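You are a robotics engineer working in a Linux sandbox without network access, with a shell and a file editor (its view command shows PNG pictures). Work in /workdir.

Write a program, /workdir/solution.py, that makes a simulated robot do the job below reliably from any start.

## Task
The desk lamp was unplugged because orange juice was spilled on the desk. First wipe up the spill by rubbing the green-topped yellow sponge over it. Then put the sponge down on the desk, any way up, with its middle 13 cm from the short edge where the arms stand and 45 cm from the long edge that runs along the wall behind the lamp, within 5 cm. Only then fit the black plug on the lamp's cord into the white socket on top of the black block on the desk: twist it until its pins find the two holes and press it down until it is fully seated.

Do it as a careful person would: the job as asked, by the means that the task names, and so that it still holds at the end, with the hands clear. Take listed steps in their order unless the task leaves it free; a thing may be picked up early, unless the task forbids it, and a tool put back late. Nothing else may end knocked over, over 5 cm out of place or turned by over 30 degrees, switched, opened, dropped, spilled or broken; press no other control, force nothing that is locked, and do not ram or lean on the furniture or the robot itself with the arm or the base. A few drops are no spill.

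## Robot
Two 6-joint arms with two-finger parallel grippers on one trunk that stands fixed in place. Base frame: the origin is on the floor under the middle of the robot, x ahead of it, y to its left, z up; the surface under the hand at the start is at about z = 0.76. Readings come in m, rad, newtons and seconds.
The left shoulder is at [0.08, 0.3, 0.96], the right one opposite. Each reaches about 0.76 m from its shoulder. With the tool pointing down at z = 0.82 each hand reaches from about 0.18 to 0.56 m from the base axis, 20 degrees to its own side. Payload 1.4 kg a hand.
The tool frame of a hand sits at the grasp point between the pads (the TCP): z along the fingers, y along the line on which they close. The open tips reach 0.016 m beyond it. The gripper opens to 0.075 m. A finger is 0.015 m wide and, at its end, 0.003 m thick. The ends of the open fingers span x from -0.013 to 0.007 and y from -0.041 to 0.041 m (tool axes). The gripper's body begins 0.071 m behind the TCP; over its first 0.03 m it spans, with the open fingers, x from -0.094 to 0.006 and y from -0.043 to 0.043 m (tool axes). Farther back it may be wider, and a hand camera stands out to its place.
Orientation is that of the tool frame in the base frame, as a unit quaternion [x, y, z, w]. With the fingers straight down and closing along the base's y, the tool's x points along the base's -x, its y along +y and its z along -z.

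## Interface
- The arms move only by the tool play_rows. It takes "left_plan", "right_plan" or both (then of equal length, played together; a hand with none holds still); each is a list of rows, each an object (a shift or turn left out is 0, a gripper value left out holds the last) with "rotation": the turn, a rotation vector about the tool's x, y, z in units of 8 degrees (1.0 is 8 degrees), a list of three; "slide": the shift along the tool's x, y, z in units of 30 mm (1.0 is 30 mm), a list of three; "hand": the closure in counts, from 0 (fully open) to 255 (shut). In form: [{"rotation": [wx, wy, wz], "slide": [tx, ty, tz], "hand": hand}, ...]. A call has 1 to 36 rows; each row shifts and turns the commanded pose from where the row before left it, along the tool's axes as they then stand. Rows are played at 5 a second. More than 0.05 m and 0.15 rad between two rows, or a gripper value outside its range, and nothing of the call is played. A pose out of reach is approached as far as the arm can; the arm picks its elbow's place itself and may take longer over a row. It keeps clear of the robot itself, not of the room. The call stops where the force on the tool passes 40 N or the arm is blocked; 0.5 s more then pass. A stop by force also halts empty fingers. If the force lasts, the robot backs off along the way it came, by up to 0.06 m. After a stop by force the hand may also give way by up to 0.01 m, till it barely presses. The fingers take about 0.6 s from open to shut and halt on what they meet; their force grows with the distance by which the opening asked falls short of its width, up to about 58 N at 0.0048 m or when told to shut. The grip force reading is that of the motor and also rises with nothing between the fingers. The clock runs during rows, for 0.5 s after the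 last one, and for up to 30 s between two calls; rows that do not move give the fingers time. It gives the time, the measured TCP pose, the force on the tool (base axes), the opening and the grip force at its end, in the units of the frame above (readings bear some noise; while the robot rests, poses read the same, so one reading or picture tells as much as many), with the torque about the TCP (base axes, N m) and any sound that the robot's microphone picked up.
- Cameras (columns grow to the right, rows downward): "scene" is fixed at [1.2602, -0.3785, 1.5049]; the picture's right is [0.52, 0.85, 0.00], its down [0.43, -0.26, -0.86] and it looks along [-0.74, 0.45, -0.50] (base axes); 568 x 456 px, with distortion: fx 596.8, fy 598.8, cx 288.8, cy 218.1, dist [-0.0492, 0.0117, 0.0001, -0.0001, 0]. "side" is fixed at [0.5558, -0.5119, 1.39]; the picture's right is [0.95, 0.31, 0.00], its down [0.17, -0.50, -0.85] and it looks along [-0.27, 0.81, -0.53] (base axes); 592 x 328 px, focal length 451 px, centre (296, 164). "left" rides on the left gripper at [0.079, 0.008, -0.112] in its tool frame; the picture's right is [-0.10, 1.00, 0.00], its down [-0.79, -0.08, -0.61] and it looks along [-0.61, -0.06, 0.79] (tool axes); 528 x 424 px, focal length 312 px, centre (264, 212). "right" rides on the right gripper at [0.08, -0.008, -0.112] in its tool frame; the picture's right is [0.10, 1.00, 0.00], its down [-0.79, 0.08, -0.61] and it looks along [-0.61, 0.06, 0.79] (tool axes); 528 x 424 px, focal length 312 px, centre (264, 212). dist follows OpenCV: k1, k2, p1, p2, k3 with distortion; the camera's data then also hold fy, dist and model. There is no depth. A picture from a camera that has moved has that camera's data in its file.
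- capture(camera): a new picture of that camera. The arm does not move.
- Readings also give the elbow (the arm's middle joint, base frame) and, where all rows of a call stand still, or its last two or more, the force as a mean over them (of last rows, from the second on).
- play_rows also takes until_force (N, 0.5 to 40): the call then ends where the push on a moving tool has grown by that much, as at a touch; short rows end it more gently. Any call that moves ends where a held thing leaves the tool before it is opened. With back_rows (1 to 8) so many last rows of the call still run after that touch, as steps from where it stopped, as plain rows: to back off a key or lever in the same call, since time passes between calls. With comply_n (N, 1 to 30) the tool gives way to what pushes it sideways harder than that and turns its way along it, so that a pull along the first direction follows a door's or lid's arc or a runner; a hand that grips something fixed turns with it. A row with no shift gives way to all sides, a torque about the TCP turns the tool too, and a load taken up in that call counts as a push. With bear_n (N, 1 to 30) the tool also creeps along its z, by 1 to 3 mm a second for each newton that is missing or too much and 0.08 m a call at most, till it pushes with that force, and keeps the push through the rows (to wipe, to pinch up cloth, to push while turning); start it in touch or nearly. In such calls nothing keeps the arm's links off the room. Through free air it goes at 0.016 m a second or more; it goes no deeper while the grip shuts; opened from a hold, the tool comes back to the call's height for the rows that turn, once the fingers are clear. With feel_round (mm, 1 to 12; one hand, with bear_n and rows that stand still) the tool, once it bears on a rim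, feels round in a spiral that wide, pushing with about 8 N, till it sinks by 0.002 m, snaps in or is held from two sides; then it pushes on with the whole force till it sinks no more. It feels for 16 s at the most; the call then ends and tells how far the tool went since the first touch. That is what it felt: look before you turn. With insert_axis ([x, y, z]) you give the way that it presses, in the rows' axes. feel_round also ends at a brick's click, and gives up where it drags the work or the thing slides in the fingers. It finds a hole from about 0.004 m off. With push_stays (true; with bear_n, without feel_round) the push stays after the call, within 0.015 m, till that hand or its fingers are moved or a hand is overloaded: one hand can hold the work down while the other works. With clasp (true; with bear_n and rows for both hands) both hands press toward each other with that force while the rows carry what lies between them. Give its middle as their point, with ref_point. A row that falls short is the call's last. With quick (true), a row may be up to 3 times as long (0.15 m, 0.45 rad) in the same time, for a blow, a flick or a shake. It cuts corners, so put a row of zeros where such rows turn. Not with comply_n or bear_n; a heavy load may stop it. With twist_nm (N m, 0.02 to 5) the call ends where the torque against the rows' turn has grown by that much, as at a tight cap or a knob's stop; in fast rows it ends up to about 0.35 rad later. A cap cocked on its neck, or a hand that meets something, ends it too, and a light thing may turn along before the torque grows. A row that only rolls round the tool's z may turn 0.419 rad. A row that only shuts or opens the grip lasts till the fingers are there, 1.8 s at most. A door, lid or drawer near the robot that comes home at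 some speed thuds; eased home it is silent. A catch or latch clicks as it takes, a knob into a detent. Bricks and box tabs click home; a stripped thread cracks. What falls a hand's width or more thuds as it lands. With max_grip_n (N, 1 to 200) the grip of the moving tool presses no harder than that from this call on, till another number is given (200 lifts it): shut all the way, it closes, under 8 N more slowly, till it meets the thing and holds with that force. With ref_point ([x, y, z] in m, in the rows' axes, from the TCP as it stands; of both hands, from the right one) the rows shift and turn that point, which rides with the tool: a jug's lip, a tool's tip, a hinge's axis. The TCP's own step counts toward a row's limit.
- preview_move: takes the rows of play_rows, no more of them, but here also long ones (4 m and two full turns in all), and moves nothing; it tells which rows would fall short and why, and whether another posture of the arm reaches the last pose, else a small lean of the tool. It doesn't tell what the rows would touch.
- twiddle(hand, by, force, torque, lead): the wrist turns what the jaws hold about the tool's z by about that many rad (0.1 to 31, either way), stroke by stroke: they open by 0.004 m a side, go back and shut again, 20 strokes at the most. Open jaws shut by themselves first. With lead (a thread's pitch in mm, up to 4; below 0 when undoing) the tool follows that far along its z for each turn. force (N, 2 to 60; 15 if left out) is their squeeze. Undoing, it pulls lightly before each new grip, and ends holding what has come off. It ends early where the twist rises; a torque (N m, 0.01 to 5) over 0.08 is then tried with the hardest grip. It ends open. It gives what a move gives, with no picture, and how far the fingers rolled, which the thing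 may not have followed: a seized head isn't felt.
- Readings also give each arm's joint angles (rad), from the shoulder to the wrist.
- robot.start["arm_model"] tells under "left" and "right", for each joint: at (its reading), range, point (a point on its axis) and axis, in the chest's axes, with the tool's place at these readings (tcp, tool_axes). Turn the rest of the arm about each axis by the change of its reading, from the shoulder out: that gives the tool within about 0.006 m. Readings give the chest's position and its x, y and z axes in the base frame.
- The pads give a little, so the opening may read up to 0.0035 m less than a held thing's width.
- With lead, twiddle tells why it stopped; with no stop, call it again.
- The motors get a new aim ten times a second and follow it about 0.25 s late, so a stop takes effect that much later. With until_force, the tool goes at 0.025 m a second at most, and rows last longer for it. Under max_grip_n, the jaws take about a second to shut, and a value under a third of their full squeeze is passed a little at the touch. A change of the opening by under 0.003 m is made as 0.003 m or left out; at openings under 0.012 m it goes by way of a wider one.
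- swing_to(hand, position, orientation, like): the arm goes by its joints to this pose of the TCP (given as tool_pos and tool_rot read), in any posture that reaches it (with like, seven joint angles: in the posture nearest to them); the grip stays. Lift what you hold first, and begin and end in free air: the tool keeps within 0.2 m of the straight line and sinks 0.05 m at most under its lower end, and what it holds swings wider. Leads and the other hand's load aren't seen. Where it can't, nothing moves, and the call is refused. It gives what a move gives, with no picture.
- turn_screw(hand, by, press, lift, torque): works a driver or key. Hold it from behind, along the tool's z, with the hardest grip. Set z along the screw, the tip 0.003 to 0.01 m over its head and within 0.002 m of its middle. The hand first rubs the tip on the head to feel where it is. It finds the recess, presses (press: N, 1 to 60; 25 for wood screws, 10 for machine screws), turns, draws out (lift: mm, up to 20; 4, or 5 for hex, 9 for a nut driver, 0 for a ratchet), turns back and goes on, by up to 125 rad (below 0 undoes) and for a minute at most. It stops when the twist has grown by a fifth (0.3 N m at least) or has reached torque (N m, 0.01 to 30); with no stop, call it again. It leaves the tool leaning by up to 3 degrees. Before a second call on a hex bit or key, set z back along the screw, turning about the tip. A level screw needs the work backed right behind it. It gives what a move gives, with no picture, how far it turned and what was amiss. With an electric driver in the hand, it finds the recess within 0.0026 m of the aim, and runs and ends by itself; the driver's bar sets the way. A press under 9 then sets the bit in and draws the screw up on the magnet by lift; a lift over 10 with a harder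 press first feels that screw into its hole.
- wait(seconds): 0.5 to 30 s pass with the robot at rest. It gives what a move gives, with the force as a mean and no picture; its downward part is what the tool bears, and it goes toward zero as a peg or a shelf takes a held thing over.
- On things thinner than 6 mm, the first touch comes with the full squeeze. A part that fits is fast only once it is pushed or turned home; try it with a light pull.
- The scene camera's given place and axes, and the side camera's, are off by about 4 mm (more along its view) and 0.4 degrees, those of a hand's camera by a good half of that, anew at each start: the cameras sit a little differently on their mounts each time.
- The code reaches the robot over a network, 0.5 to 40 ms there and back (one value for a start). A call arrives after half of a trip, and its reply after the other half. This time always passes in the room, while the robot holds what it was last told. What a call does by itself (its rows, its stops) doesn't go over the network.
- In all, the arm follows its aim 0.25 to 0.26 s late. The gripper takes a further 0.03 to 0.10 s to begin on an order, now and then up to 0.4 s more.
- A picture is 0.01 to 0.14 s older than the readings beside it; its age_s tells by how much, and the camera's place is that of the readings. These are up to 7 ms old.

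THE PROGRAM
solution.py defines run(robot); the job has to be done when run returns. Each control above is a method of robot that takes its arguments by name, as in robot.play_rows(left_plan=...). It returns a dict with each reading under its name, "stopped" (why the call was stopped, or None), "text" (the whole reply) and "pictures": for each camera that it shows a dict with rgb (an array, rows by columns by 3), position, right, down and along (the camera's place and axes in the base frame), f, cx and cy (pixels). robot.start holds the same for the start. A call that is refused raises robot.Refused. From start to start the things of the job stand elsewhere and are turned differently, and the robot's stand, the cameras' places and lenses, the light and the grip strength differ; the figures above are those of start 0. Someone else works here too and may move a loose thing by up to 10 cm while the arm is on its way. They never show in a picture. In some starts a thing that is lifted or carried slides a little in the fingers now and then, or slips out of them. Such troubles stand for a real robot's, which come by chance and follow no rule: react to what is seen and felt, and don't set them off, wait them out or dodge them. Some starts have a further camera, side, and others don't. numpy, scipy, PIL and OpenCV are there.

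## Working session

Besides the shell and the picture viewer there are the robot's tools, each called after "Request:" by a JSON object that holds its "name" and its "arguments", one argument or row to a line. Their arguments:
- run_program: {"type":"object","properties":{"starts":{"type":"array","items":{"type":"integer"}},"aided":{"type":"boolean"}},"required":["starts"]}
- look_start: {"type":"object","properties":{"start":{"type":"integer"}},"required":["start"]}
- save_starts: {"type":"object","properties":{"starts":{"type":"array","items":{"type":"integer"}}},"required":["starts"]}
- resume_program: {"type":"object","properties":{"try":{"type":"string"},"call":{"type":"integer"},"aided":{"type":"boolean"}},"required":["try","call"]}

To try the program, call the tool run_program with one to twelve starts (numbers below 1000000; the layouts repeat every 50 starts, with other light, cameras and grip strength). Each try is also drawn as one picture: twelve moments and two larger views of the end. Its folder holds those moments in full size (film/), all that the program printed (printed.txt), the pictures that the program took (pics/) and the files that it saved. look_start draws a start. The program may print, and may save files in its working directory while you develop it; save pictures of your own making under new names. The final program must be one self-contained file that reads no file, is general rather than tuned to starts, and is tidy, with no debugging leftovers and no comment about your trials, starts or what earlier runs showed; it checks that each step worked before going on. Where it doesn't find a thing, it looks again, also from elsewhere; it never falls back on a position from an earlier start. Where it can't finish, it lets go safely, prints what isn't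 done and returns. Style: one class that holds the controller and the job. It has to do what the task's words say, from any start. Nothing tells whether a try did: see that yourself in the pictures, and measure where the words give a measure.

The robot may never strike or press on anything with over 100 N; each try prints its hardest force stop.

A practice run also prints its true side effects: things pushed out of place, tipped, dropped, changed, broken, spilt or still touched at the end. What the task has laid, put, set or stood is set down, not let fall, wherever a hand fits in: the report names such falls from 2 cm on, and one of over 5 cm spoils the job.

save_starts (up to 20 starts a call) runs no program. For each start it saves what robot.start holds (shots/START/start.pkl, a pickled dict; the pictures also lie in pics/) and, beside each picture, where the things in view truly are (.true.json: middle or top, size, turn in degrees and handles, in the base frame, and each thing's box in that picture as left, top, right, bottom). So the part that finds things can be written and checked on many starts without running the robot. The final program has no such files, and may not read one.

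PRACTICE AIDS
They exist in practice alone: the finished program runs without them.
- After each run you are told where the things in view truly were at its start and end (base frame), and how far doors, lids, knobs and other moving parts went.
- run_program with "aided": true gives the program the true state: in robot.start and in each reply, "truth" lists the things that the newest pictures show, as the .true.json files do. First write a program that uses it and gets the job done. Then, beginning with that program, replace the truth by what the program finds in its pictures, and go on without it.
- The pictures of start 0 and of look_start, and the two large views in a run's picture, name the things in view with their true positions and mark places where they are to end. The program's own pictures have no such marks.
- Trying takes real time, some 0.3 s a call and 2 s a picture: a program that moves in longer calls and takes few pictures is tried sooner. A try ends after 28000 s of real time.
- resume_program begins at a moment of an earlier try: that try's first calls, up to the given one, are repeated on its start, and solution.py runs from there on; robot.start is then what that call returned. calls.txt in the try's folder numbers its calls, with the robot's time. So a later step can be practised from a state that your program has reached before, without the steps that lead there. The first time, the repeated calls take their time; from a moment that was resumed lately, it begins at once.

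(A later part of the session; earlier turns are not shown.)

```bash
cd /workdir && wc -l src/*.py dev/*.py && cat src/a_head.py src/b_view.py
```

```text
    94 src/a_head.py
   156 src/b_view.py
   141 src/c_socket.py
   109 src/d_desk.py
   288 src/e_plug.py
   234 src/m_arm.py
   109 src/n_look.py
    69 src/o_room.py
   149 src/p_sponge.py
    75 src/q_plan.py
    95 src/r_plug.py
    31 src/s_fit.py
    41 dev/base.py
    29 dev/devtools.py
    27 dev/e1.py
    14 dev/e10.py
    19 dev/e11.py
    15 dev/e12.py
    17 dev/e13.py
    33 dev/e14.py
    21 dev/e2.py
    14 dev/e3.py
    11 dev/e4.py
    20 dev/e5.py
    21 dev/e6.py
    22 dev/e7.py
    10 dev/e8.py
    17 dev/e9.py
    36 dev/kin.py
    13 dev/mont.py
    73 dev/off.py
    12 dev/sheet.py
    40 dev/study.py
    21 dev/vis0.py
  2076 total
"""Wipe up the spill, put the sponge away, and plug the desk lamp in."""

from itertools import combinations, product
from types import SimpleNamespace as Record

import cv2
import numpy as np
from scipy.ndimage import gaussian_filter1d, maximum_filter1d, minimum_filter1d
from scipy.optimize import least_squares
from scipy.spatial.transform import Rotation

UP = np.array([0.0, 0.0, 1.0])
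DESK_Z, SAFE_Z = 0.76, 0.9
GOAL_FROM_SHORT_EDGE, GOAL_FROM_LONG_EDGE = 0.13, 0.45

# The arm: link lengths, and the grasp point as seen from the wrist's yaw axis.
SHOULDER_OUT, UPPER_ARM, FOREARM, FOREARM_KINK, WRIST_LINK = 0.02, 0.264, 0.2522, 0.2402, 0.074
WRIST_TO_TCP = np.array([0.044, 0.0, 0.1663])
WRIST_RADIUS = 0.07
SIDES = {"left": 1.0, "right": -1.0}
JOINTS = [0, 1, 3, 4, 5, 6]
JOINT_STIFFNESS = np.array([80.0, 80.0, 80.0, 10.0, 10.0, 10.0])
FLEX = 0.00022

# The hand, in tool axes: the corners of a finger, with y counted outward from its pad.
FULL_OPENING = 0.075
FINGER = np.array([[0.006, 0.0, 0.016], [-0.004, 0.0, 0.016], [0.006, 0.003, 0.016], [-0.004, 0.003, 0.016],
                   [-0.094, 0.0, -0.071], [-0.094, 0.012, -0.071], [0.006, 0.0, -0.071],
                   [0.006, 0.023, -0.04], [0.006, 0.027, -0.062]])
FINGERTIPS = np.array([[0.0055, 0.04, 0.0155], [0.0055, -0.04, 0.0155]])
# Balls (x, y, z, radius) that cover a finger, and the rest of the hand with its camera.
FINGER_BALLS = np.array([[0.001, 0.0015, 0.012, 0.004], [0.0, 0.004, -0.008, 0.007], [-0.004, 0.009, -0.025, 0.01],
                         [-0.007, 0.012, -0.042, 0.013], [-0.008, 0.013, -0.062, 0.015], [-0.025, 0.003, -0.012, 0.005],
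                         [-0.05, 0.005, -0.036, 0.007], [-0.085, 0.006, -0.068, 0.009]])
HAND_BALLS = np.array([[x, y, -0.091, 0.021] for x in (-0.074, -0.044, -0.014) for y in (-0.028, 0.0, 0.028)]
                      + [[-0.044, 0.0, -0.13, 0.04], [-0.044, 0.0, -0.17, 0.045], [0.04, 0.0, -0.125, 0.016],
                         [0.079, -0.015, -0.112, 0.02], [0.079, 0.015, -0.112, 0.02]])
SPONGE_BALLS, PLUG_BALLS = np.array([[0.0, 0.0, 0.005, 0.03]]), np.array([[0.0, 0.0, 0.005, 0.05]])
PINCH_POINT = np.array([-0.002, 0.0, 0.005])
GAZE = np.array([-0.33, 0.0, 0.944])

# The things of the job, as made.
SPONGE_GRIP, APPROACH = 12.0, 0.04
WOOD_CHROMA = np.array([0.39, -0.48])
SPONGE_SIZE, SPONGE_ROUNDING = np.array([0.09, 0.06, 0.031]), 0.005
SOCKET_Z, SOCKET_RING, BLOCK_HALF = DESK_Z + 0.045, 0.025, 0.053
PLATE_HALF, PLATE_ROUNDING = 0.0425, 0.0035
WALL_BEHIND_SOCKET, BULKY_HEIGHT = 0.165, 0.092
# The plug's outline: distance from its face toward the cord, and radius.
PLUG_PROFILE = np.array([[0, 0], [0, 18], [12, 18], [21, 12.6], [35.5, 11.3], [39, 8.5], [40, 4.5], [40.1, 0]]) / 1000
PLUG_MIDDLE = 0.016
PIN_OFFSET, PIN_LENGTH, PIN_RADIUS = 0.0095, 0.019, 0.0023
PIN_CONTRASTS = np.array([[0.5, 1.2, 0.0], [0.5, 0.0, 0.0], [0.0, -0.1, 1.0]], np.float32)


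class GiveUp(Exception):
    """A step of the job cannot be finished."""


def unit(v):
    v = np.asarray(v, float)
    return v / np.maximum(np.linalg.norm(v, axis=-1, keepdims=True), 1e-12)


def limited(v, length):
    return v * min(1.0, length / max(np.linalg.norm(v), 1e-12))


def rot(vector):
    return cv2.Rodrigues(np.asarray(vector, float))[0]


def rotvec(matrix):
    return Rotation.from_matrix(matrix).as_rotvec()


def heading(azimuth):
    return np.stack([np.cos(azimuth), np.sin(azimuth), np.zeros_like(azimuth, float)], -1)


def azimuth_of(v):
    return np.arctan2(v[..., 1], v[..., 0])


def wrap(angle, period=2 * np.pi):
    return (angle + period / 2) % period - period / 2


def leaning(azimuth, lean):
    """Tool axes with the fingers leaning from straight down toward an azimuth."""
    azimuth, lean = np.broadcast_arrays(np.asarray(azimuth, float), lean)
    z = heading(azimuth) * np.sin(lean)[..., None] - UP * np.cos(lean)[..., None]
    y = heading(azimuth + np.pi / 2)
    return np.stack([np.cross(y, z), y, z], -1)


# -------------------------------------------------------------------- pictures

def chroma(rgb):
    """The logarithms of red and of blue over green."""
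    return np.log((rgb[..., ::2] + 3) / (rgb[..., 1:2] + 3))


def white_balance(picture):
    """Gains that take a camera's colour cast out, judged by the wood that it shows."""
    pixels = np.asarray(picture["rgb"], np.float32)[::3, ::3].reshape(-1, 3)
    tints = chroma(pixels[(pixels[:, 1] > 60) & (pixels.max(1) < 245)])
    if len(tints) < 200:
        return np.ones(3, np.float32)
    warm = np.argsort(tints[:, 0] - tints[:, 1])[int(0.6 * len(tints)):int(0.9 * len(tints))]
    cast = np.clip(np.median(tints[warm], 0) - WOOD_CHROMA, -0.35, 0.35)
    red, blue = cast - np.clip(cast, -0.04, 0.04)
    return np.exp([-red, 0.0, -blue]).astype(np.float32)


def make_view(picture, gains):
    rgb = np.asarray(picture["rgb"], np.float32) * gains
    axes = Rotation.from_matrix(np.c_[picture["right"], picture["down"], picture["along"]]).as_matrix()
    return Record(rgb=rgb, p=np.array(picture["position"], float), axes=axes,
                  focal=np.array([picture["f"], picture.get("fy", picture["f"])]),
                  centre=np.array([picture["cx"], picture["cy"]]) - 0.5,
                  lens=picture.get("dist", (0.0, 0.0)), clear=np.ones(rgb.shape[:2], np.float32))


def project(view, points):
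    local = (np.asarray(points) - view.p) @ view.axes
    flat = local[..., :2] / np.maximum(local[..., 2:], 1e-3)
    square = np.minimum((flat * flat).sum(-1, keepdims=True), 1.0)
    return flat * (1 + square * (view.lens[0] + square * view.lens[1])) * view.focal + view.centre


def ray(view, pixels):
    flat = (np.asarray(pixels, float) - view.centre) / view.focal
    return unit(np.concatenate([flat, np.ones_like(flat[..., :1])], -1)) @ view.axes.T


def on_plane(view, pixels, z):
    way = ray(view, pixels)
    return view.p + way * (z - view.p[2]) / np.minimum(way[..., 2:], -1e-3)


def sample(image, pixels):
    """The image's values at these places; zero outside it."""
    flat = np.clip(pixels, -1e4, 1e4).astype(np.float32).reshape(-1, 2)
    padded = np.vstack([flat, np.zeros((512 - len(flat) % 512, 2), np.float32)]).reshape(-1, 512, 2)
    values = cv2.remap(image, padded, None, cv2.INTER_LINEAR)
    return values.reshape((-1,) + image.shape[2:])[:len(flat)].reshape(pixels.shape[:-1] + image.shape[2:])


def level_grid(middle, half, cell, azimuth=0.0):
    """A level square of points; its rows run along the azimuth."""
    steps = np.arange(-round(half / cell), round(half / cell) + 1) * cell
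    return (np.asarray(middle) + steps[:, None, None] * heading(azimuth)
            + steps[None, :, None] * heading(azimuth + np.pi / 2))


def seen_at(view, points):
    """The colours that a view shows at these points, and where it shows them at all."""
    pixels = project(view, points)
    return sample(view.rgb, pixels), sample(view.clear, pixels) > 0.99


def blur(image, sigma):
    return cv2.GaussianBlur(np.asarray(image, np.float32), (0, 0), sigma)


def ramp(x, low, high):
    return np.clip((x - low) / (high - low), 0.0, 1.0).astype(np.float32)


def ring_kernel(inner, outer):
    steps = np.arange(-int(outer), int(outer) + 1)
    radius = np.hypot(steps[:, None], steps[None, :])
    kernel = ((radius >= inner) & (radius <= outer)).astype(np.float32)
    return kernel / kernel.sum()


def mean_within(total, weight, inner, outer, prior):
    """Weighted means over a ring round each cell; they tend to a prior where little was seen."""
    kernel = ring_kernel(inner, outer)
    return (cv2.filter2D(total, -1, kernel) + 0.15 * prior) / (cv2.filter2D(weight, -1, kernel) + 0.15)


def peaks(score, count, apart):
    """The cells of the highest separate peaks, best first."""
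    score, found = score.astype(np.float32), []
    for _ in range(count):
        cell = np.unravel_index(score.argmax(), score.shape)
        found.append((cell, float(score[cell])))
        cv2.circle(score, (int(cell[1]), int(cell[0])), apart, -9.0, -1)
    return found


def greenness(rgb):
    return ramp((rgb[..., 1] + 4) / (np.maximum(rgb[..., 0], rgb[..., 2]) + 6), 1.02, 1.14)


def yellowness(rgb):
    return ramp((rgb[..., 1] + 3) / (rgb[..., 0] + 6), 0.7, 0.78) * ramp((rgb[..., 1] + 3) / (rgb[..., 2] + 6), 1.7, 2.1)


def whiteness(rgb):
    return ramp(rgb.min(-1) / (rgb.max(-1) + 4), 0.62, 0.75) * ramp(rgb.mean(-1), 90, 150)


def gather(views, points, measure):
    """The sum of a measure of colour over the views, and how many of them show each point."""
    total, weight = np.zeros((2,) + points.shape[:-1], np.float32)
    for view in views:
        rgb, seen = seen_at(view, points)
        total += measure(rgb) * seen
        weight += seen
    return total, weight


def sponge_candidates(views):
    """Where a green top of the sponge's size may be, best first."""
    cell = 0.004
    points = level_grid([0.55, 0.0, DESK_Z + SPONGE_SIZE[2]], 0.6, cell)
    green, weight = gather(views, points, greenness)
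    yellow, _ = gather(views, points, yellowness)
    score = (mean_within(green, weight, 0, 0.03 / cell, 0) - mean_within(green, weight, 0.055 / cell, 0.075 / cell, 0.3)
             + np.minimum(3 * mean_within(yellow, weight, 0.025 / cell, 0.06 / cell, 0), 0.3))
    return [(points[at], value) for at, value in peaks(score, 3, 15)]


def socket_candidates(views):
    """Where a white plate with a dark border may be, best first."""
    cell = 0.004
    points = level_grid([0.55, 0.0, SOCKET_Z], 0.6, cell)
    white, weight = gather(views, points, whiteness)
    dark, _ = gather(views, points, lambda rgb: ramp(rgb.max(-1), 90, 50))
    score = (mean_within(white, weight, 0, 0.036 / cell, 0) - mean_within(white, weight, 0.06 / cell, 0.08 / cell, 0.2)
             + np.minimum(mean_within(dark, weight, 0.048 / cell, 0.06 / cell, 0), 0.3))
    return [(points[at], value) for at, value in peaks(score, 4, 15)]


def finger_corners(opening):
    corners = FINGER + [0.0, opening / 2, 0.0]
    return corners, corners * [1, -1, 1]


def mask_hand(view, tool, opening, margin):
    """Mark the part of a hand camera's picture that the hand itself covers."""
    covered = np.zeros(view.rgb.shape[:2], np.uint8)
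    rail = np.array([[x, y, z] for x in (-0.094, 0.006) for y in (-0.07, 0.07) for z in (-0.06, -0.09)])
    for corners in finger_corners(opening) + (rail,):
        outline = cv2.convexHull(np.rint(project(view, tool[0] + corners @ tool[1].T)).astype(np.int32))
        cv2.fillConvexPoly(covered, outline, 1)
    view.clear = 1.0 - cv2.dilate(covered, np.ones((2 * margin + 1,) * 2, np.uint8)).astype(np.float32)
```

```bash
cd /workdir && cat src/m_arm.py src/n_look.py
```

```text
class LampJob:
    """The controller of the two arms, and the job that it does with them."""

    def __init__(self, robot):
        self.robot = robot
        self.state = robot.start
        self.side = "left"
        self.aim = {side: self.read_pose(side) for side in SIDES}
        pictures = robot.start["pictures"]
        self.gains = {name: white_balance(picture) for name, picture in pictures.items()}
        self.first_views = {name: make_view(picture, self.gains[name]) for name, picture in pictures.items()}
        self.mount = {}
        for side in SIDES:
            (p, axes), view = self.aim[side], self.first_views[side]
            self.mount[side] = axes.T @ (view.p - p), axes.T @ view.axes
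            mask_hand(view, (p, axes), self.state[side + "_grip_width"], 12)
        self.joint_error = np.zeros(6)
        self.camera_error = np.zeros(6)
        self.lead = np.zeros(6)
        self.views = []
        self.socket = None
        self.desk_azimuth = None
        self.corner = None
        self.bulky = None
        self.sponge = None
        self.plug = None

    # -------------------------------------------------------------- kinematics

    def shoulder(self, side=None):
        point = self.robot.start["arm_model"][side or self.side]["point"][0]
        return np.array([point[0], point[1], 0.0]) + self.robot.start["chest position"]

    def radial(self, p):
        return azimuth_of(p - self.shoulder())

    def forward(self, q):
        """The tool's position and axes at these joint angles."""
        mirror = SIDES[self.side]
        angles = np.array([q[1], q[1] + q[2] - FOREARM_KINK, q[1] + q[2] + q[3]])
        links = np.array([UPPER_ARM, FOREARM, WRIST_LINK])
        swing = rot(UP * -mirror * q[0])
        axes = (swing @ rot([0, angles[2], 0]) @ rot([-mirror * (q[4] - np.pi / 2), 0, 0])
                @ rot(UP * -mirror * q[5]))
        wrist = swing @ [SHOULDER_OUT + links @ np.sin(angles), 0, links @ np.cos(angles)]
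        return self.shoulder() + wrist + axes @ WRIST_TO_TCP, axes

    def inverse(self, p, axes):
        """Joint angles for tool poses, and how far (rad) they stay from the joints' limits."""
        mirror = SIDES[self.side]
        wrist = p - axes @ WRIST_TO_TCP - self.shoulder()
        swing = azimuth_of(wrist)
        out, across = heading(swing), heading(swing + np.pi / 2)
        x, z = axes[..., 0], axes[..., 2]
        sideways = np.clip((z * across).sum(-1), -1, 1)
        link = unit(z - sideways[..., None] * across)
        pitch = np.arctan2((link * out).sum(-1), link[..., 2]) % (2 * np.pi)
        r = (wrist * out).sum(-1) - SHOULDER_OUT - WRIST_LINK * np.sin(pitch)
        h = wrist[..., 2] - WRIST_LINK * np.cos(pitch)
        cosine = (r * r + h * h - UPPER_ARM ** 2 - FOREARM ** 2) / (2 * UPPER_ARM * FOREARM)
        bend = np.arccos(np.clip(cosine, -1, 1))
        upper = np.arctan2(r, h) - np.arctan2(FOREARM * np.sin(bend), UPPER_ARM + FOREARM * np.cos(bend))
        unrolled = np.cross(across, link)
        roll = np.arctan2((np.cross(unrolled, x) * z).sum(-1), (unrolled * x).sum(-1))
        elbow = bend + FOREARM_KINK
        q = np.stack([-mirror * swing, upper, elbow, pitch - upper - elbow,
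                      np.pi / 2 + mirror * np.arcsin(sideways), -mirror * roll], -1)
        limits = np.array(self.robot.start["arm_model"][self.side]["range"])[JOINTS]
        read = q - self.joint_error
        margin = np.minimum(read - limits[:, 0], limits[:, 1] - read).min(-1)
        return q, np.minimum(margin, np.where(cosine < 1, bend - 0.2, 0.8 - cosine))

    def margin(self, p, axes):
        return self.inverse(p, axes)[1]

    def read_pose(self, side=None):
        side = side or self.side
        return (np.array(self.state[side + "_tool_pos"]),
                Rotation.from_quat(self.state[side + "_tool_rot"]).as_matrix())

    def read_joints(self):
        return np.array(self.state[self.side + "_joint angles"])[JOINTS]

    def displaced(self, p, axes, q, change):
        """Where a pose that belongs to the joint angles q gets to when they change."""
        p0, axes0 = self.forward(q)
        p1, axes1 = self.forward(q + change)
        turn = axes1 @ axes0.T
        return p1 + turn @ (p - p0), turn @ axes

    def pose(self):
        """The calibrated pose of the tool."""
        return self.displaced(*self.read_pose(), self.read_joints(), self.joint_error)

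    def as_read(self, p, axes):
        """The pose that the readings show when the tool is truly at this one."""
        return self.displaced(p, axes, self.inverse(p, axes)[0], -self.joint_error)

    def opening(self):
        return self.state[self.side + "_grip_width"]

    def force(self):
        return np.array(self.state[self.side + "_wrist_force"])

    # ------------------------------------------------------------------ motion

    def play(self, poses, opening=None, **options):
        """Lead the commanded pose through these poses; tell whether all rows ran."""
        for first in range(0, len(poses), 36):
            part = poses[first:first + 36]
            rows, (p, axes) = [], self.aim[self.side]
            for p1, axes1 in part:
                rows.append({"slide": (axes.T @ (p1 - p) / 0.03).tolist(),
                             "rotation": (rotvec(axes.T @ axes1) / np.radians(8)).tolist()})
                if opening is not None:
                    rows[-1]["hand"] = int(round(255 * (1 - opening / FULL_OPENING)))
                p, axes = p1, axes1
            self.state = self.robot.play_rows(**{self.side + "_plan": rows}, **options)
            self.aim[self.side] = part[-1]
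            if self.state["stopped"] or "out of reach" in self.state["text"]:
                self.aim[self.side] = self.read_pose()
                return False
        return True

    @staticmethod
    def line(start, end, step=0.03, turn=0.12):
        """Poses along the straight way from one pose to another."""
        shift, twist = end[0] - start[0], rotvec(end[1] @ start[1].T)
        count = max(1, int(np.ceil(max(np.linalg.norm(shift) / step, np.linalg.norm(twist) / turn))))
        return [(start[0] + shift * k / count, rot(twist * k / count) @ start[1]) for k in range(1, count + 1)]

    def way(self, start, end, step):
        """The straight way, or the way by the joints where that leaves the arm's reach."""
        poses = self.line(start, end, step)
        q, margin = self.inverse(*map(np.array, zip(start, *poses)))
        if margin.min() > min(margin[0], margin[-1], 0.1) - 0.05:
            return poses
        corners = [self.forward(angles) for angles in np.linspace(q[0], q[-1], len(poses) + 3)[1:-1]]
        corners = [start] + corners + [end]
        return [pose for a, b in zip(corners, corners[1:]) for pose in self.line(a, b, step)]

    def move(self, p, axes=None, within=None, step=0.03, **options):
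        """Go to a pose; with a tolerance, aim off until the soft joints are there."""
        goal = self.as_read(np.asarray(p, float), self.pose()[1] if axes is None else axes)
        if not self.play(self.way(self.aim[self.side], goal, step), **options):
            return False
        return within is None or self.settle(goal, within)

    def settle(self, goal, within):
        for attempt in range(6):
            now, aim = self.read_pose(), self.aim[self.side]
            miss, twist = goal[0] - now[0], rotvec(goal[1] @ now[1].T)
            if np.linalg.norm(miss) < within:
                break
            gain = 1.0 if attempt == 0 else 0.8
            lead = limited(aim[0] + gain * miss - goal[0], 0.025)
            if not self.play(self.line(aim, (goal[0] + lead, rot(gain * twist) @ aim[1]))):
                return False
        return True

    def grip(self, opening, **options):
        self.play([self.aim[self.side]] * 2, opening, **options)

    def rest(self, rows=2):
        return self.play([self.aim[self.side]] * rows)

    def follow(self, corners, step, **options):
        """Lead the commanded pose along straight lines through these poses."""
        corners = [self.aim[self.side]] + corners
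        return self.play([pose for a, b in zip(corners, corners[1:]) for pose in self.line(a, b, step)], **options)

    def come_to(self, goal, via):
        """Come to a pose of the readings by way of these offsets, aiming off by the lead that the joints need."""
        aim = goal[0] + self.lead[:3], rot(self.lead[3:]) @ goal[1]
        return self.follow([(aim[0] + offset, aim[1]) for offset in via] + [aim, aim], 0.008)

    def learn_lead(self, goal, gain):
        """Add a share of the present miss to the lead: on the same way, the joints' friction leaves the same miss."""
        now = self.read_pose()
        lead = self.lead + gain * np.r_[goal[0] - now[0], rotvec(goal[1] @ now[1].T)]
        self.lead = np.r_[limited(lead[:3], 0.014), limited(lead[3:], 0.06)]

    def approach(self, p, axes, via, within):
        """Come to a pose again and again until the tool is there, or is held off."""
        goal, miss = self.as_read(p, axes), None
        for attempt in range(4):
            if not self.come_to(goal, via):
                return False
            before, miss = miss, goal[0] - self.read_pose()[0]
            if np.linalg.norm(miss) < within or attempt and np.linalg.norm(miss - before) < 0.3 * np.linalg.norm(before):
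                break
            self.learn_lead(goal, 0.7 if attempt else 0.9)
        return True

    def bearing(self, pose, point, force):
        """The pose to command so that, held at this pose, the soft joints put a force on a point of the tool."""
        q = self.inverse(*pose)[0]
        places = np.array([p + axes @ point for p, axes in map(self.forward, q + 1e-4 * np.eye(7, 6))])
        limits = np.array(self.robot.start["arm_model"][self.side]["range"])[JOINTS]
        aim = q + (places[:6] - places[6]) / 1e-4 @ force / JOINT_STIFFNESS
        return self.forward(np.clip(aim, limits[:, 0] + 0.03, limits[:, 1] - 0.03))

    def bear(self, point, force, **options):
        """Build a force up, or let it down, on what the tool rests against."""
        ends = [self.inverse(*pose)[0] for pose in (self.aim[self.side], self.bearing(self.read_pose(), point, force))]
        count = 2 + int(abs(ends[1] - ends[0]).max() / 0.04)
        return self.follow([self.forward(q) for q in np.linspace(*ends, count)[1:]] + [self.forward(ends[1])], 0.02, **options)

    def travel(self, p, axes, height=SAFE_Z, load=None, within=None, step=0.03, **options):
        """Go up, over and down to a pose, as low as this height and the things on the desk allow."""
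        start, held = self.pose()
        near = np.linalg.norm((p - start)[:2]) < 0.02 and np.linalg.norm(rotvec(axes @ held.T)) < 0.2
        for rise in np.arange(0.0, 0.1, 0.015):
            over = [(np.r_[end[:2], max(end[2], height + rise)], turn) for end, turn in ((start, held), (p, axes))]
            if near or self.bulky is None:
                break
            room = self.clearance(*map(np.array, zip(over[0], *self.way(*over, 0.02))), self.opening(),
                                  sponge=load is not SPONGE_BALLS, plug=load is not PLUG_BALLS, load=load)
            if room.min() > 0.012:
                break
        corners = [self.aim[self.side]] + [self.as_read(*pose) for pose in over * (not near) + [(p, axes)]]
        poses = [pose for a, b in zip(corners, corners[1:]) for pose in self.way(a, b, step)]
        return self.play(poses, **options) and (within is None or self.settle(corners[-1], within))

    def let_go(self, opening=FULL_OPENING, back=None):
        """Stop pressing, open the fingers, draw them back, and rise."""
        self.bear(np.zeros(3), -UP)
        self.play([self.aim[self.side]] * 3, opening)
        p, axes = self.pose()
        back = p + (-APPROACH * axes[:, 2] if back is None else back)
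        self.move(back, axes, step=0.012)
        self.move(np.r_[back[:2], max(back[2], SAFE_Z)], axes)

    # ------------------------------------------------- looking and calibrating

    def place(self, view):
        """Put a hand camera's view where the calibration says that it was."""
        view.tool = p, axes = self.displaced(*view.read, view.joints, self.joint_error)
        shift, turn = self.mount[self.side]
        view.p = p + axes @ (shift + self.camera_error[:3])
        view.axes = axes @ rot(self.camera_error[3:]) @ turn

    def look(self):
        view = make_view(self.robot.capture(camera=self.side)["pictures"][self.side], self.gains[self.side])
        shift, turn = self.mount[self.side]
        axes = view.axes @ turn.T
        view.read, view.joints = (view.p - axes @ shift, axes), self.read_joints()
        view.opening, view.marks = self.opening(), None
        self.place(view)
        mask_hand(view, view.tool, view.opening, 4)
        self.views.append(view)
        return view

    def look_from(self, target, swing, lean, height):
        """Picture a place, as nearly as the arm can from the side and slant that are asked."""
        options = product((1.0, 0.75, 0.5, 0.25, 0.0), np.arange(0, 60, 5))
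        for share, extra in sorted(options, key=lambda option: option[1] + 40 * (1 - option[0])):
            axes = leaning(self.radial(target) + np.radians(swing * share), np.radians(min(lean + extra, 60)))
            gaze, camera = axes @ GAZE, axes @ self.mount[self.side][0]
            p = target - gaze * (target[2] - height - camera[2]) / gaze[2] - camera
            if self.margin(p, axes) > 0.15 and self.wall_room(p, axes) > 0.005:
                break
        else:
            return None
        if not (self.travel(p, axes, opening=FULL_OPENING) and self.rest(1)):
            raise GiveUp("the arm was stopped on its way to a look")
        return self.look()

    def wall_room(self, p, axes):
        """How far the wrist stays from the wall."""
        if self.socket is None:
            return np.ones(np.shape(p)[:-1])
        return WALL_BEHIND_SOCKET - WRIST_RADIUS - (p - axes @ WRIST_TO_TCP - self.socket) @ heading(self.desk_azimuth + np.pi / 2)

    def mark_socket(self, view, guess, span):
        view.marks = socket_marks(view, guess, span)
        return view.marks is not None

    def fingertips(self):
        """The tips of the open fingers, with the pixels at which most views show them."""
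        (shift, turn), first = self.mount[self.side], self.first_views[self.side]
        camera, tips = Record(**{**vars(first), "p": shift, "axes": turn}), []
        wide = [first] + [view for view in self.views if view.opening > FULL_OPENING - 0.001]
        for tip in FINGERTIPS:
            found = [find_fingertip(view, project(camera, tip)) for view in wide[:20]]
            found = np.reshape([pixel for pixel in found if pixel is not None], (-1, 2))
            if len(found) >= 2 and np.median(abs(found - np.median(found, 0))) < 1:
                tips.append((tip, np.median(found, 0)))
        return tips

    def calibrate(self):
        """Fit the joints' and the camera's errors to all views of the socket and of the fingertips."""
        marked = [view for view in self.views if view.marks]
        spread = np.r_[np.radians([1, 1, 1, 3, 3, 3]), [0.003] * 3, np.radians([0.3] * 3)]
        tips = self.fingertips()

        def misfit(x):
            self.joint_error, self.camera_error = np.split(x[:12] * spread, 2)
            parts = [x[:12], x[15:]]
            for view, play in zip(marked, x[15:].reshape(-1, 3)):
                self.place(view)
                parts.append(socket_misfit(view, view.marks, np.r_[x[12:14], SOCKET_Z] + 0.001 * play, x[14]))
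            p, axes = marked[0].tool
            parts += [(project(marked[0], p + axes @ tip) - pixel) / 0.5 for tip, pixel in tips]
            return np.concatenate(parts)

        start = np.r_[np.r_[self.joint_error, self.camera_error] / spread, self.socket[:2], self.desk_azimuth,
                      np.zeros(3 * len(marked))]
        scale = np.r_[np.ones(12), 0.003, 0.003, 0.02, np.ones(3 * len(marked))]
        fit = least_squares(misfit, start, x_scale=scale, loss="soft_l1", f_scale=2.0, max_nfev=25)
        misfit(fit.x)
        self.socket, self.desk_azimuth = np.r_[fit.x[12:14], SOCKET_Z], fit.x[14]
        for view in self.views:
            self.place(view)
        return fit

    def find_socket(self, candidates):
        """Look at the likely places until one shows the socket, then at that from several sides."""
        for guess, swing in product(candidates, (0, 30)):
            view = self.look_from(guess, swing, 15, 0.94)
            if view and self.mark_socket(view, guess, 0.06):
                break
        else:
            raise GiveUp("the socket was not found")
        holes = on_plane(view, view.marks.holes, SOCKET_Z)
        self.socket = holes.mean(0)
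        self.desk_azimuth = self.radial(guess) + wrap(azimuth_of(holes[1] - holes[0]) - self.radial(guess), np.pi)
        self.calibrate()
        for swing, lean in ((-35, 30), (0, 45), (55, 40), (25, 15)):
            view = self.look_from(self.socket, swing, lean, 0.91)
            if view and self.mark_socket(view, self.socket, 0.03):
                self.calibrate()
        if sum(view.marks is not None for view in self.views) < 2:
            raise GiveUp("the socket could not be measured")

    def choose_arm(self, socket):
        """Take the arm that is nearer to the socket, and draw the other one back."""
        nearer, idle = sorted(SIDES, key=lambda side: np.linalg.norm(socket - self.shoulder(side)))
        self.side = idle
        self.move(self.shoulder() + [0.2, 0.0, 0.07], leaning(0.0, 0.0))
        self.side = nearer
```

```bash
cd /workdir && cat src/o_room.py src/p_sponge.py src/q_plan.py
```

```text
    # -------------------------------------------------------------------- room

    def desk_axes(self):
        """Along the desk away from the arms, and across it toward the wall."""
        return heading(self.desk_azimuth), heading(self.desk_azimuth + np.pi / 2)

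    def fixed_views(self):
        return [view for name, view in self.first_views.items() if name not in SIDES]

    def fresh_views(self):
        """New pictures from the fixed cameras."""
        return [make_view(self.robot.capture(camera=name)["pictures"][name], self.gains[name])
                for name in self.first_views if name not in SIDES]

    def find_corner(self):
        """Measure where the desk's short edge meets the long edge by the wall."""
        along, across = self.desk_axes()
        origin = np.r_[self.socket[:2], DESK_Z]
        beside = np.r_[np.linspace(-0.28, -0.09, 35), np.linspace(0.11, 0.22, 25)]
        for target in (origin - 0.3 * along - 0.3 * across, origin - 0.3 * along, origin - 0.15 * along):
            self.look_from(target, 0, 0, 0.99)
            views = self.views + self.fixed_views()
            long = edge_distance(views, origin, across, np.outer(beside, along), (0.04, 0.3))
            short = edge_distance(views, origin, -along, np.outer(np.linspace(-0.5, 0.03, 60), across), (0.1, 0.6))
            if long and short:
                self.corner = origin + long * across - short * along
                return
        raise GiveUp("the desk's edges were not found")

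    def map_desk(self):
        """Keep how far each place on the desk is from bulky things other than the socket and the sponge."""
        along, across = self.desk_axes()
        points = level_grid(self.corner + 0.35 * (along - across) + 0.005 * UP, 0.35, 0.005, self.desk_azimuth)
        bulky = bulky_things(self.views + self.fixed_views(), points) & (self.block_distance(points) > 0.05)
        bulky &= box_distance(points, self.sponge.middle, self.sponge.yaw, SPONGE_SIZE / 2) > 0.04
        self.bulky = 0.005 * cv2.distanceTransform((~bulky).astype(np.uint8), cv2.DIST_L2, 3)

    def block_distance(self, points):
        rise = (SOCKET_Z - DESK_Z) * UP
        return np.minimum(box_distance(points, self.socket - rise, self.desk_azimuth, rise + [PLATE_HALF, PLATE_HALF, 0]),
                          box_distance(points, self.socket - 1.16 * rise, self.desk_azimuth, rise + [BLOCK_HALF, BLOCK_HALF, 0]))

    def room_distance(self, points, sponge=True):
        """How far points are from the wall and from what stands on the desk, the plug aside."""
        along, across = self.desk_axes()
        cells = np.clip(np.rint(np.stack([(points - self.corner) @ along, (points - self.corner) @ across + 0.7]) / 0.005), 0, 140)
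        beside = self.bulky[tuple(cells.astype(int))]
        distances = [np.hypot(beside, np.maximum(points[..., 2] - DESK_Z - BULKY_HEIGHT, 0)), self.block_distance(points),
                     WALL_BEHIND_SOCKET - (points - self.socket) @ across]
        if sponge:
            distances.append(box_distance(points, self.sponge.middle, self.sponge.yaw, SPONGE_SIZE / 2))
        return np.min(distances, 0)

    @staticmethod
    def hand_balls(p, axes, opening, load):
        """The centres and radii of balls that cover the fingers, what they hold, and the hand at these poses."""
        finger = FINGER_BALLS + [0.0, opening / 2, 0.0, 0.0]
        balls = np.vstack([finger, finger * [1, -1, 1, 1]] + [load] * (load is not None) + [HAND_BALLS])
        return np.asarray(p)[..., None, :] + balls[:, :3] @ np.swapaxes(axes, -1, -2), balls[:, 3]

    def clearance(self, p, axes, opening, sponge=True, plug=False, load=None):
        """How far the hand stays from the room; its fingers may come down to the desk."""
        centres, radii = self.hand_balls(p, axes, opening, load)
        distance = self.room_distance(centres, sponge)
        above = centres[..., 2] - DESK_Z + 0.008 * (np.arange(len(radii)) < 2 * len(FINGER_BALLS))
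        if plug and self.plug is not None:
            distance = np.minimum(distance, box_distance(centres, np.r_[middle_of(self.plug)[:2], DESK_Z], 0.0, [0.025, 0.025, 0.09]))
        return np.minimum((np.minimum(distance, above) - radii).min(-1), self.wall_room(p, axes))

    # -------------------------------------------------------- sponge and spill

    def find_sponge(self, guess):
        """Look for the sponge where it was last thought to be, then wherever the other cameras show it."""
        for attempt, swing in enumerate((0, -40, 30, 0, -40, 30)):
            view = self.look_from([guess[0], guess[1], DESK_Z], swing, 0, 0.99 if attempt % 3 == 0 else 0.96)
            sponge = view and fit_sponge(view, guess, 0.13)
            if sponge:
                self.sponge = sponge
                return view
            guess = sponge_candidates([*filter(None, [view]), *self.fresh_views()])[attempt // 4][0]
        raise GiveUp("the sponge was not found")

    def sponge_goal(self):
        along, across = self.desk_axes()
        return self.corner + GOAL_FROM_SHORT_EDGE * along - GOAL_FROM_LONG_EDGE * across + UP * SPONGE_SIZE[2] / 2

    def best_azimuth(self, places, lean, near):
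        """The azimuth in which the hand, holding the sponge, best reaches all of these places, and its merit."""
        azimuths = self.radial(places[0]) + np.radians(np.arange(-90, 91, 10))
        axes = leaning(azimuths, lean)[:, None]
        merit = np.minimum(self.margin(places, axes) / 0.25, self.clearance(places, axes, 0.05, False, True) / 0.015)
        merit = np.minimum(merit.min(1), 1.0) - 0.05 * abs(wrap(azimuths - near)) - 0.1 * abs(azimuths - azimuths[9])
        return azimuths[merit.argmax()], merit.max()

    def plan_sponge(self, errands):
        """The pose in which to take the sponge by its long sides so that the hand also reaches these places."""
        plans = []
        for flip, lean, shift in product((0.0, np.pi), np.radians(np.arange(0, 51, 5)), (0.0, 0.012)):
            azimuth = self.sponge.yaw + flip
            axes = leaning(azimuth, lean)
            offset = UP * (0.016 * np.cos(lean) - 0.005) - heading(azimuth) * (0.01 * np.sin(lean) + shift)
            way = self.sponge.middle + offset + np.outer([0.0, 0.07], UP)
            merits = [self.margin(way, axes).min() / 0.2, self.clearance(way, axes, FULL_OPENING, False, True).min() / 0.012]
            for place in errands:
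                nearer = np.r_[place[:2], way[0, 2]] - heading(self.radial(place)) * (0.01 * np.sin(lean) + shift)
                merits.append(self.best_azimuth(nearer[None], lean, self.radial(place))[1])
            plans.append((min(*merits, 1.0) + 0.2 * min(merits[0], 1.0) - 0.15 * abs(lean - 0.45) - 8 * shift, flip, lean, offset))
        _, flip, lean, offset = max(plans, key=lambda plan: plan[0])
        return Record(azimuth=self.sponge.yaw + flip, lean=lean, offset=offset)

    def take_sponge(self, errands):
        """Pick the sponge up; tell how it sits in the hand."""
        for attempt in range(6):
            if attempt:
                self.find_sponge(self.sponge.middle)
            plan = self.plan_sponge(errands)
            axes = leaning(plan.azimuth, plan.lean)
            self.travel(self.sponge.middle + plan.offset + 0.06 * UP, axes, opening=FULL_OPENING, within=0.005)
            seen = fit_sponge(self.look(), self.sponge.middle, 0.05)
            if seen is None or np.linalg.norm(seen.middle - self.sponge.middle) > 0.02:
                continue
            turn = wrap(seen.yaw - plan.azimuth, np.pi)
            self.sponge, axes, self.lead = seen, rot(UP * turn) @ axes, np.zeros(6)
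            p = seen.middle + rot(UP * turn) @ plan.offset
            if self.approach(p + 0.036 * UP, axes, [0.015 * UP], 0.003):
                seen = fit_sponge(self.look(), seen.middle, 0.03)
                if seen is not None and np.linalg.norm(seen.middle - self.sponge.middle) > 0.008:
                    continue
                if self.approach(p, axes, [], 0.004):
                    self.grip(0.0, max_grip_n=SPONGE_GRIP)
                    if 0.02 < self.opening() < 0.064:
                        p, axes = self.pose()
                        return Record(lean=plan.lean, middle=axes.T @ (self.sponge.middle - p) * [1, 0, 1])
            self.let_go(back=0.04 * UP)
        raise GiveUp("the sponge could not be picked up")

    def holding(self):
        return self.opening() > 0.015

    def bring_sponge(self, hold, middle, axes):
        """Carry the sponge low over the desk and lower it onto a place; tell whether it is still in the hand."""
        p = middle - axes @ hold.middle
        arrived = self.travel(p + 0.012 * UP, axes, p[2] + 0.018, SPONGE_BALLS, step=0.02)
        self.sponge.middle = np.r_[(self.pose()[0] + self.pose()[1] @ hold.middle)[:2], middle[2]]
        return arrived and self.follow([self.bearing(self.as_read(p, axes), hold.middle, -2 * UP)] * 2, 0.008) and self.holding()

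    def wipe(self, hold, juice, force):
        """Rub the sponge to and fro over the juice; tell whether it stayed in the hand."""
        middle = np.r_[(juice.min(0) + juice.max(0))[:2] / 2, DESK_Z + SPONGE_SIZE[2] / 2]
        around = middle + 0.03 * heading(np.arange(4) * np.pi / 2)
        azimuth, _ = self.best_azimuth(around, hold.lean, azimuth_of(self.pose()[1][:, 1]) - np.pi / 2)
        axes, frame = leaning(azimuth, hold.lean), rot(UP * azimuth)
        local = (juice - middle) @ frame
        low, high = local.min(0), local.max(0)
        along = (low[0] + high[0]) / 2 + max((high[0] - low[0]) / 2 - 0.02, 0.012) * np.array([-1, 1])
        across = (low[1] + high[1]) / 2 + max((high[1] - low[1]) / 2 + 0.005, 0.03) * np.array([-1, 1, -1])
        stops = [self.free_for_sponge(middle + frame @ [lane, side, 0.0], middle, azimuth) for lane in along for side in across]
        if not self.bring_sponge(hold, stops[0], axes):
            return False
        depth = 0.003
        for stroke in (stops[:3], stops[3:], stops[:3], stops[3:]):
            poses = [self.as_read(stop - axes @ hold.middle - depth * UP, axes) for stop in stroke]
            rubbed = self.follow([self.bearing(pose, hold.middle, -force * UP) for pose in poses], 0.015)
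            self.sponge.middle = np.r_[(self.pose()[0] + self.pose()[1] @ hold.middle)[:2], middle[2]]
            if not (rubbed and self.holding()):
                return False
            depth += np.clip(0.0005 * (force - self.force()[2]), -0.002, 0.002)
        return True

    def free_for_sponge(self, stop, middle, azimuth):
        """The place nearest to the end of a stroke at which the sponge touches neither the block nor the plug."""
        for share in np.linspace(1, 0, 11):
            place = middle + share * (stop - middle)
            rim = sponge_corners(place, azimuth)[::2]
            rim = np.vstack([rim, (rim[:, None] + rim[None]).reshape(-1, 3) / 2])
            beside_plug = self.plug is None or box_distance(middle_of(self.plug), place, azimuth, SPONGE_SIZE * [0.5, 0.5, 9]) > 0.025
            if self.room_distance(rim, sponge=False).min() > 0.006 and beside_plug:
                break
        return place

    def put_sponge_down(self, hold):
        """Set the sponge down where it belongs and let go of it."""
        goal = self.sponge_goal()
        azimuth, _ = self.best_azimuth(goal[None], hold.lean, azimuth_of(self.pose()[1][:, 1]) - np.pi / 2)
        self.bring_sponge(hold, goal, leaning(azimuth, hold.lean))

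    def look_for_juice(self, place, half, least):
        """The points of the desk round a place that are wet."""
        along, across = self.desk_axes()
        points = level_grid([place[0], place[1], DESK_Z], half, 0.002, self.desk_azimuth)
        views = [self.look_from(points[len(points) // 2, len(points) // 2], swing, 0, 0.99) for swing in (-25, 25)]
        views = [*filter(None, views), *self.fresh_views()]
        allowed = ((points - self.corner) @ along > 0.008) & (self.room_distance(points, sponge=False) > 0.008)
        return find_juice(views, points, allowed, self.sponge, least)

    def clean_up(self):
        """Wipe until the desk looks dry, and leave the sponge in its place."""
        along, across = self.desk_axes()
        for place in (self.sponge.middle, self.socket - 0.1 * along - 0.2 * across, self.socket - 0.3 * across):
            juice = self.look_for_juice(place, 0.2, 0.001)
            if len(juice):
                break
        else:
            raise GiveUp("the spill was not found")
        spill, wipes = juice.mean(0), 0
        for _ in range(8):
            hold = self.take_sponge([self.sponge_goal(), juice.mean(0)] if len(juice) else [self.sponge_goal()])
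            if len(juice) == 0 or self.wipe(hold, juice, 5.0 + 2.0 * wipes):
                wipes += len(juice) > 0
                self.put_sponge_down(hold)
            self.let_go(back=0.04 * UP)
            self.find_sponge(self.sponge.middle)
            if len(juice) and wipes:
                juice = self.look_for_juice(spill, 0.13, 0.00012 * wipes ** 2)
            if len(juice) == 0 and np.linalg.norm(self.sponge.middle - self.sponge_goal()) < 0.025:
                return
        raise GiveUp("juice is left on the desk" if len(juice) else "the sponge is not in its place")

    # ------------------------------------------------------ planning for the plug

    def pick_merit(self, plug, grasps):
        """For each grasp, how well the hand can take the plug so; 1 is with room to spare, below 0 it cannot."""
        p, axes = tool_at(plug.face, plug.axes, grasps)
        before = p - APPROACH * axes[..., 2]
        way = np.stack([p, before, before + 0.04 * UP])
        merit = np.minimum(self.margin(np.stack([p, before, p + 0.04 * UP]), axes).min(0) / 0.18, 1.0)
        for opening in np.unique(grasps.opening):
            same = (grasps.opening == opening) & (merit > -1)
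            merit[same] = np.minimum(merit[same], self.clearance(way[:, same], axes[same], opening).min(0) / 0.01)
        return merit - np.minimum(cord_pinch(p, axes, plug.cord) / 0.025, 0.8)

    def socket_axes(self, flip):
        return rot(UP * (self.desk_azimuth + flip * np.pi))

    @staticmethod
    def way_off(axes):
        """The step that takes the open fingers off the upright plug and out from under its cord."""
        return 0.012 * UP - 0.028 * unit(axes[..., 2] * [1, 1, 0])

    def socket_merit(self, grasps, depth):
        """For each grasp, how well the hand can bring the pins so deep into the socket, and which way round."""
        merits = []
        for flip in (0, 1):
            p, axes = tool_at(self.socket + (PIN_LENGTH - depth) * UP, self.socket_axes(flip), grasps)
            reach = self.margin(np.stack([p, p + 0.035 * UP]), axes).min(0) / 0.18
            room = np.minimum(self.clearance(p, axes, 0.036) + 0.006 * ~grasps.neck, self.wall_room(p + self.way_off(axes), axes) + 0.006)
            aside = abs(wrap(azimuth_of(axes[..., 1]) - np.pi / 2 - self.radial(self.socket)))
            merits.append(np.minimum(np.minimum(reach, room / 0.006), 1.0) - 0.08 * aside)
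        return np.max(merits, 0), np.argmax(merits, 0)

    def plan_plug(self, plug, grasps, fitting):
        """The best of these grasps both for taking the plug and for fitting it, and its merit."""
        taking = self.pick_merit(plug, grasps)
        merit = (np.minimum(taking, fitting) + 0.1 * (taking + fitting - 2)
                 - 0.25 * abs(grasps.lean - 0.9) - 0.1 * ~grasps.neck)
        return merit.argmax(), merit.max()

    def better_places(self, plug, grasps, fitting):
        """Poses on the desk to which the plug could be moved, with the merit of going on from each."""
        along, across = self.desk_axes()
        onward, middle = unit(along + 0.4 * across), middle_of(plug)
        upright = moved_plug(plug, 0.0, rotvec(rot(UP * azimuth_of(np.cross(UP, onward))) @ plug.axes.T))
        attitudes = [(moved_plug(plug, 0.0, turn * UP), 0.1 * abs(turn)) for turn in np.radians(np.arange(-135, 136, 15))]
        attitudes += [(moved_plug(upright, 0.0, turn * UP), 0.1 + 0.2 * abs(np.sin(turn))) for turn in np.radians(np.arange(0, 360, 20))]
        spots = [self.socket - back * along - out * across for back, out in ((0.12, 0.1), (0.08, 0.15), (0.02, 0.15))]
        good = np.nonzero(fitting > 0.3)[0][::2]
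        places = []
        for spot, (turned, cost) in product(spots + [middle] * int(self.room_distance(middle) > 0.025), attitudes):
            face = np.r_[(turned.face + spot - middle)[:2], DESK_Z + rest_height(turned.axes)]
            place = Record(face=face, axes=turned.axes)
            place.cord = slack_cord(place, onward)
            cost += 0.5 * np.linalg.norm(face - plug.face) + 0.3 * max(-place.axes[:, 2] @ onward, 0.0)
            place.merit = self.plan_plug(place, pick(grasps, good), fitting[good])[1] - cost
            places.append(place)
        return places

    def plan_shift(self, places, holds, taking):
        """The best of these holds for moving the plug, the place to move it to, and the merit of the plan."""
        plans = []
        for place in places:
            ease = np.minimum(taking, self.pick_merit(Record(face=place.face, axes=place.axes, cord=place.face[None]), holds))
            ease -= 0.1 * abs(np.sin(holds.lean) - 0.8)
            merit = min(ease.max() + 0.15, 0.75) + 3 * min(ease.max() - 0.15, 0.0) + place.merit - 0.75
            plans.append((merit, pick(holds, ease.argmax()), place))
        return max(plans, key=lambda plan: plan[0])

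    def shift_holds(self, plug):
        """The holds, of any slant, by which the plug is best taken off the desk, and their merits."""
        holds = plug_grasps(range(25, 91, 5), range(-110, 111, 10), 6)
        taking = self.pick_merit(plug, holds)
        keep = np.argsort(-taking)[:400:2]
        return pick(holds, keep), taking[keep]
```

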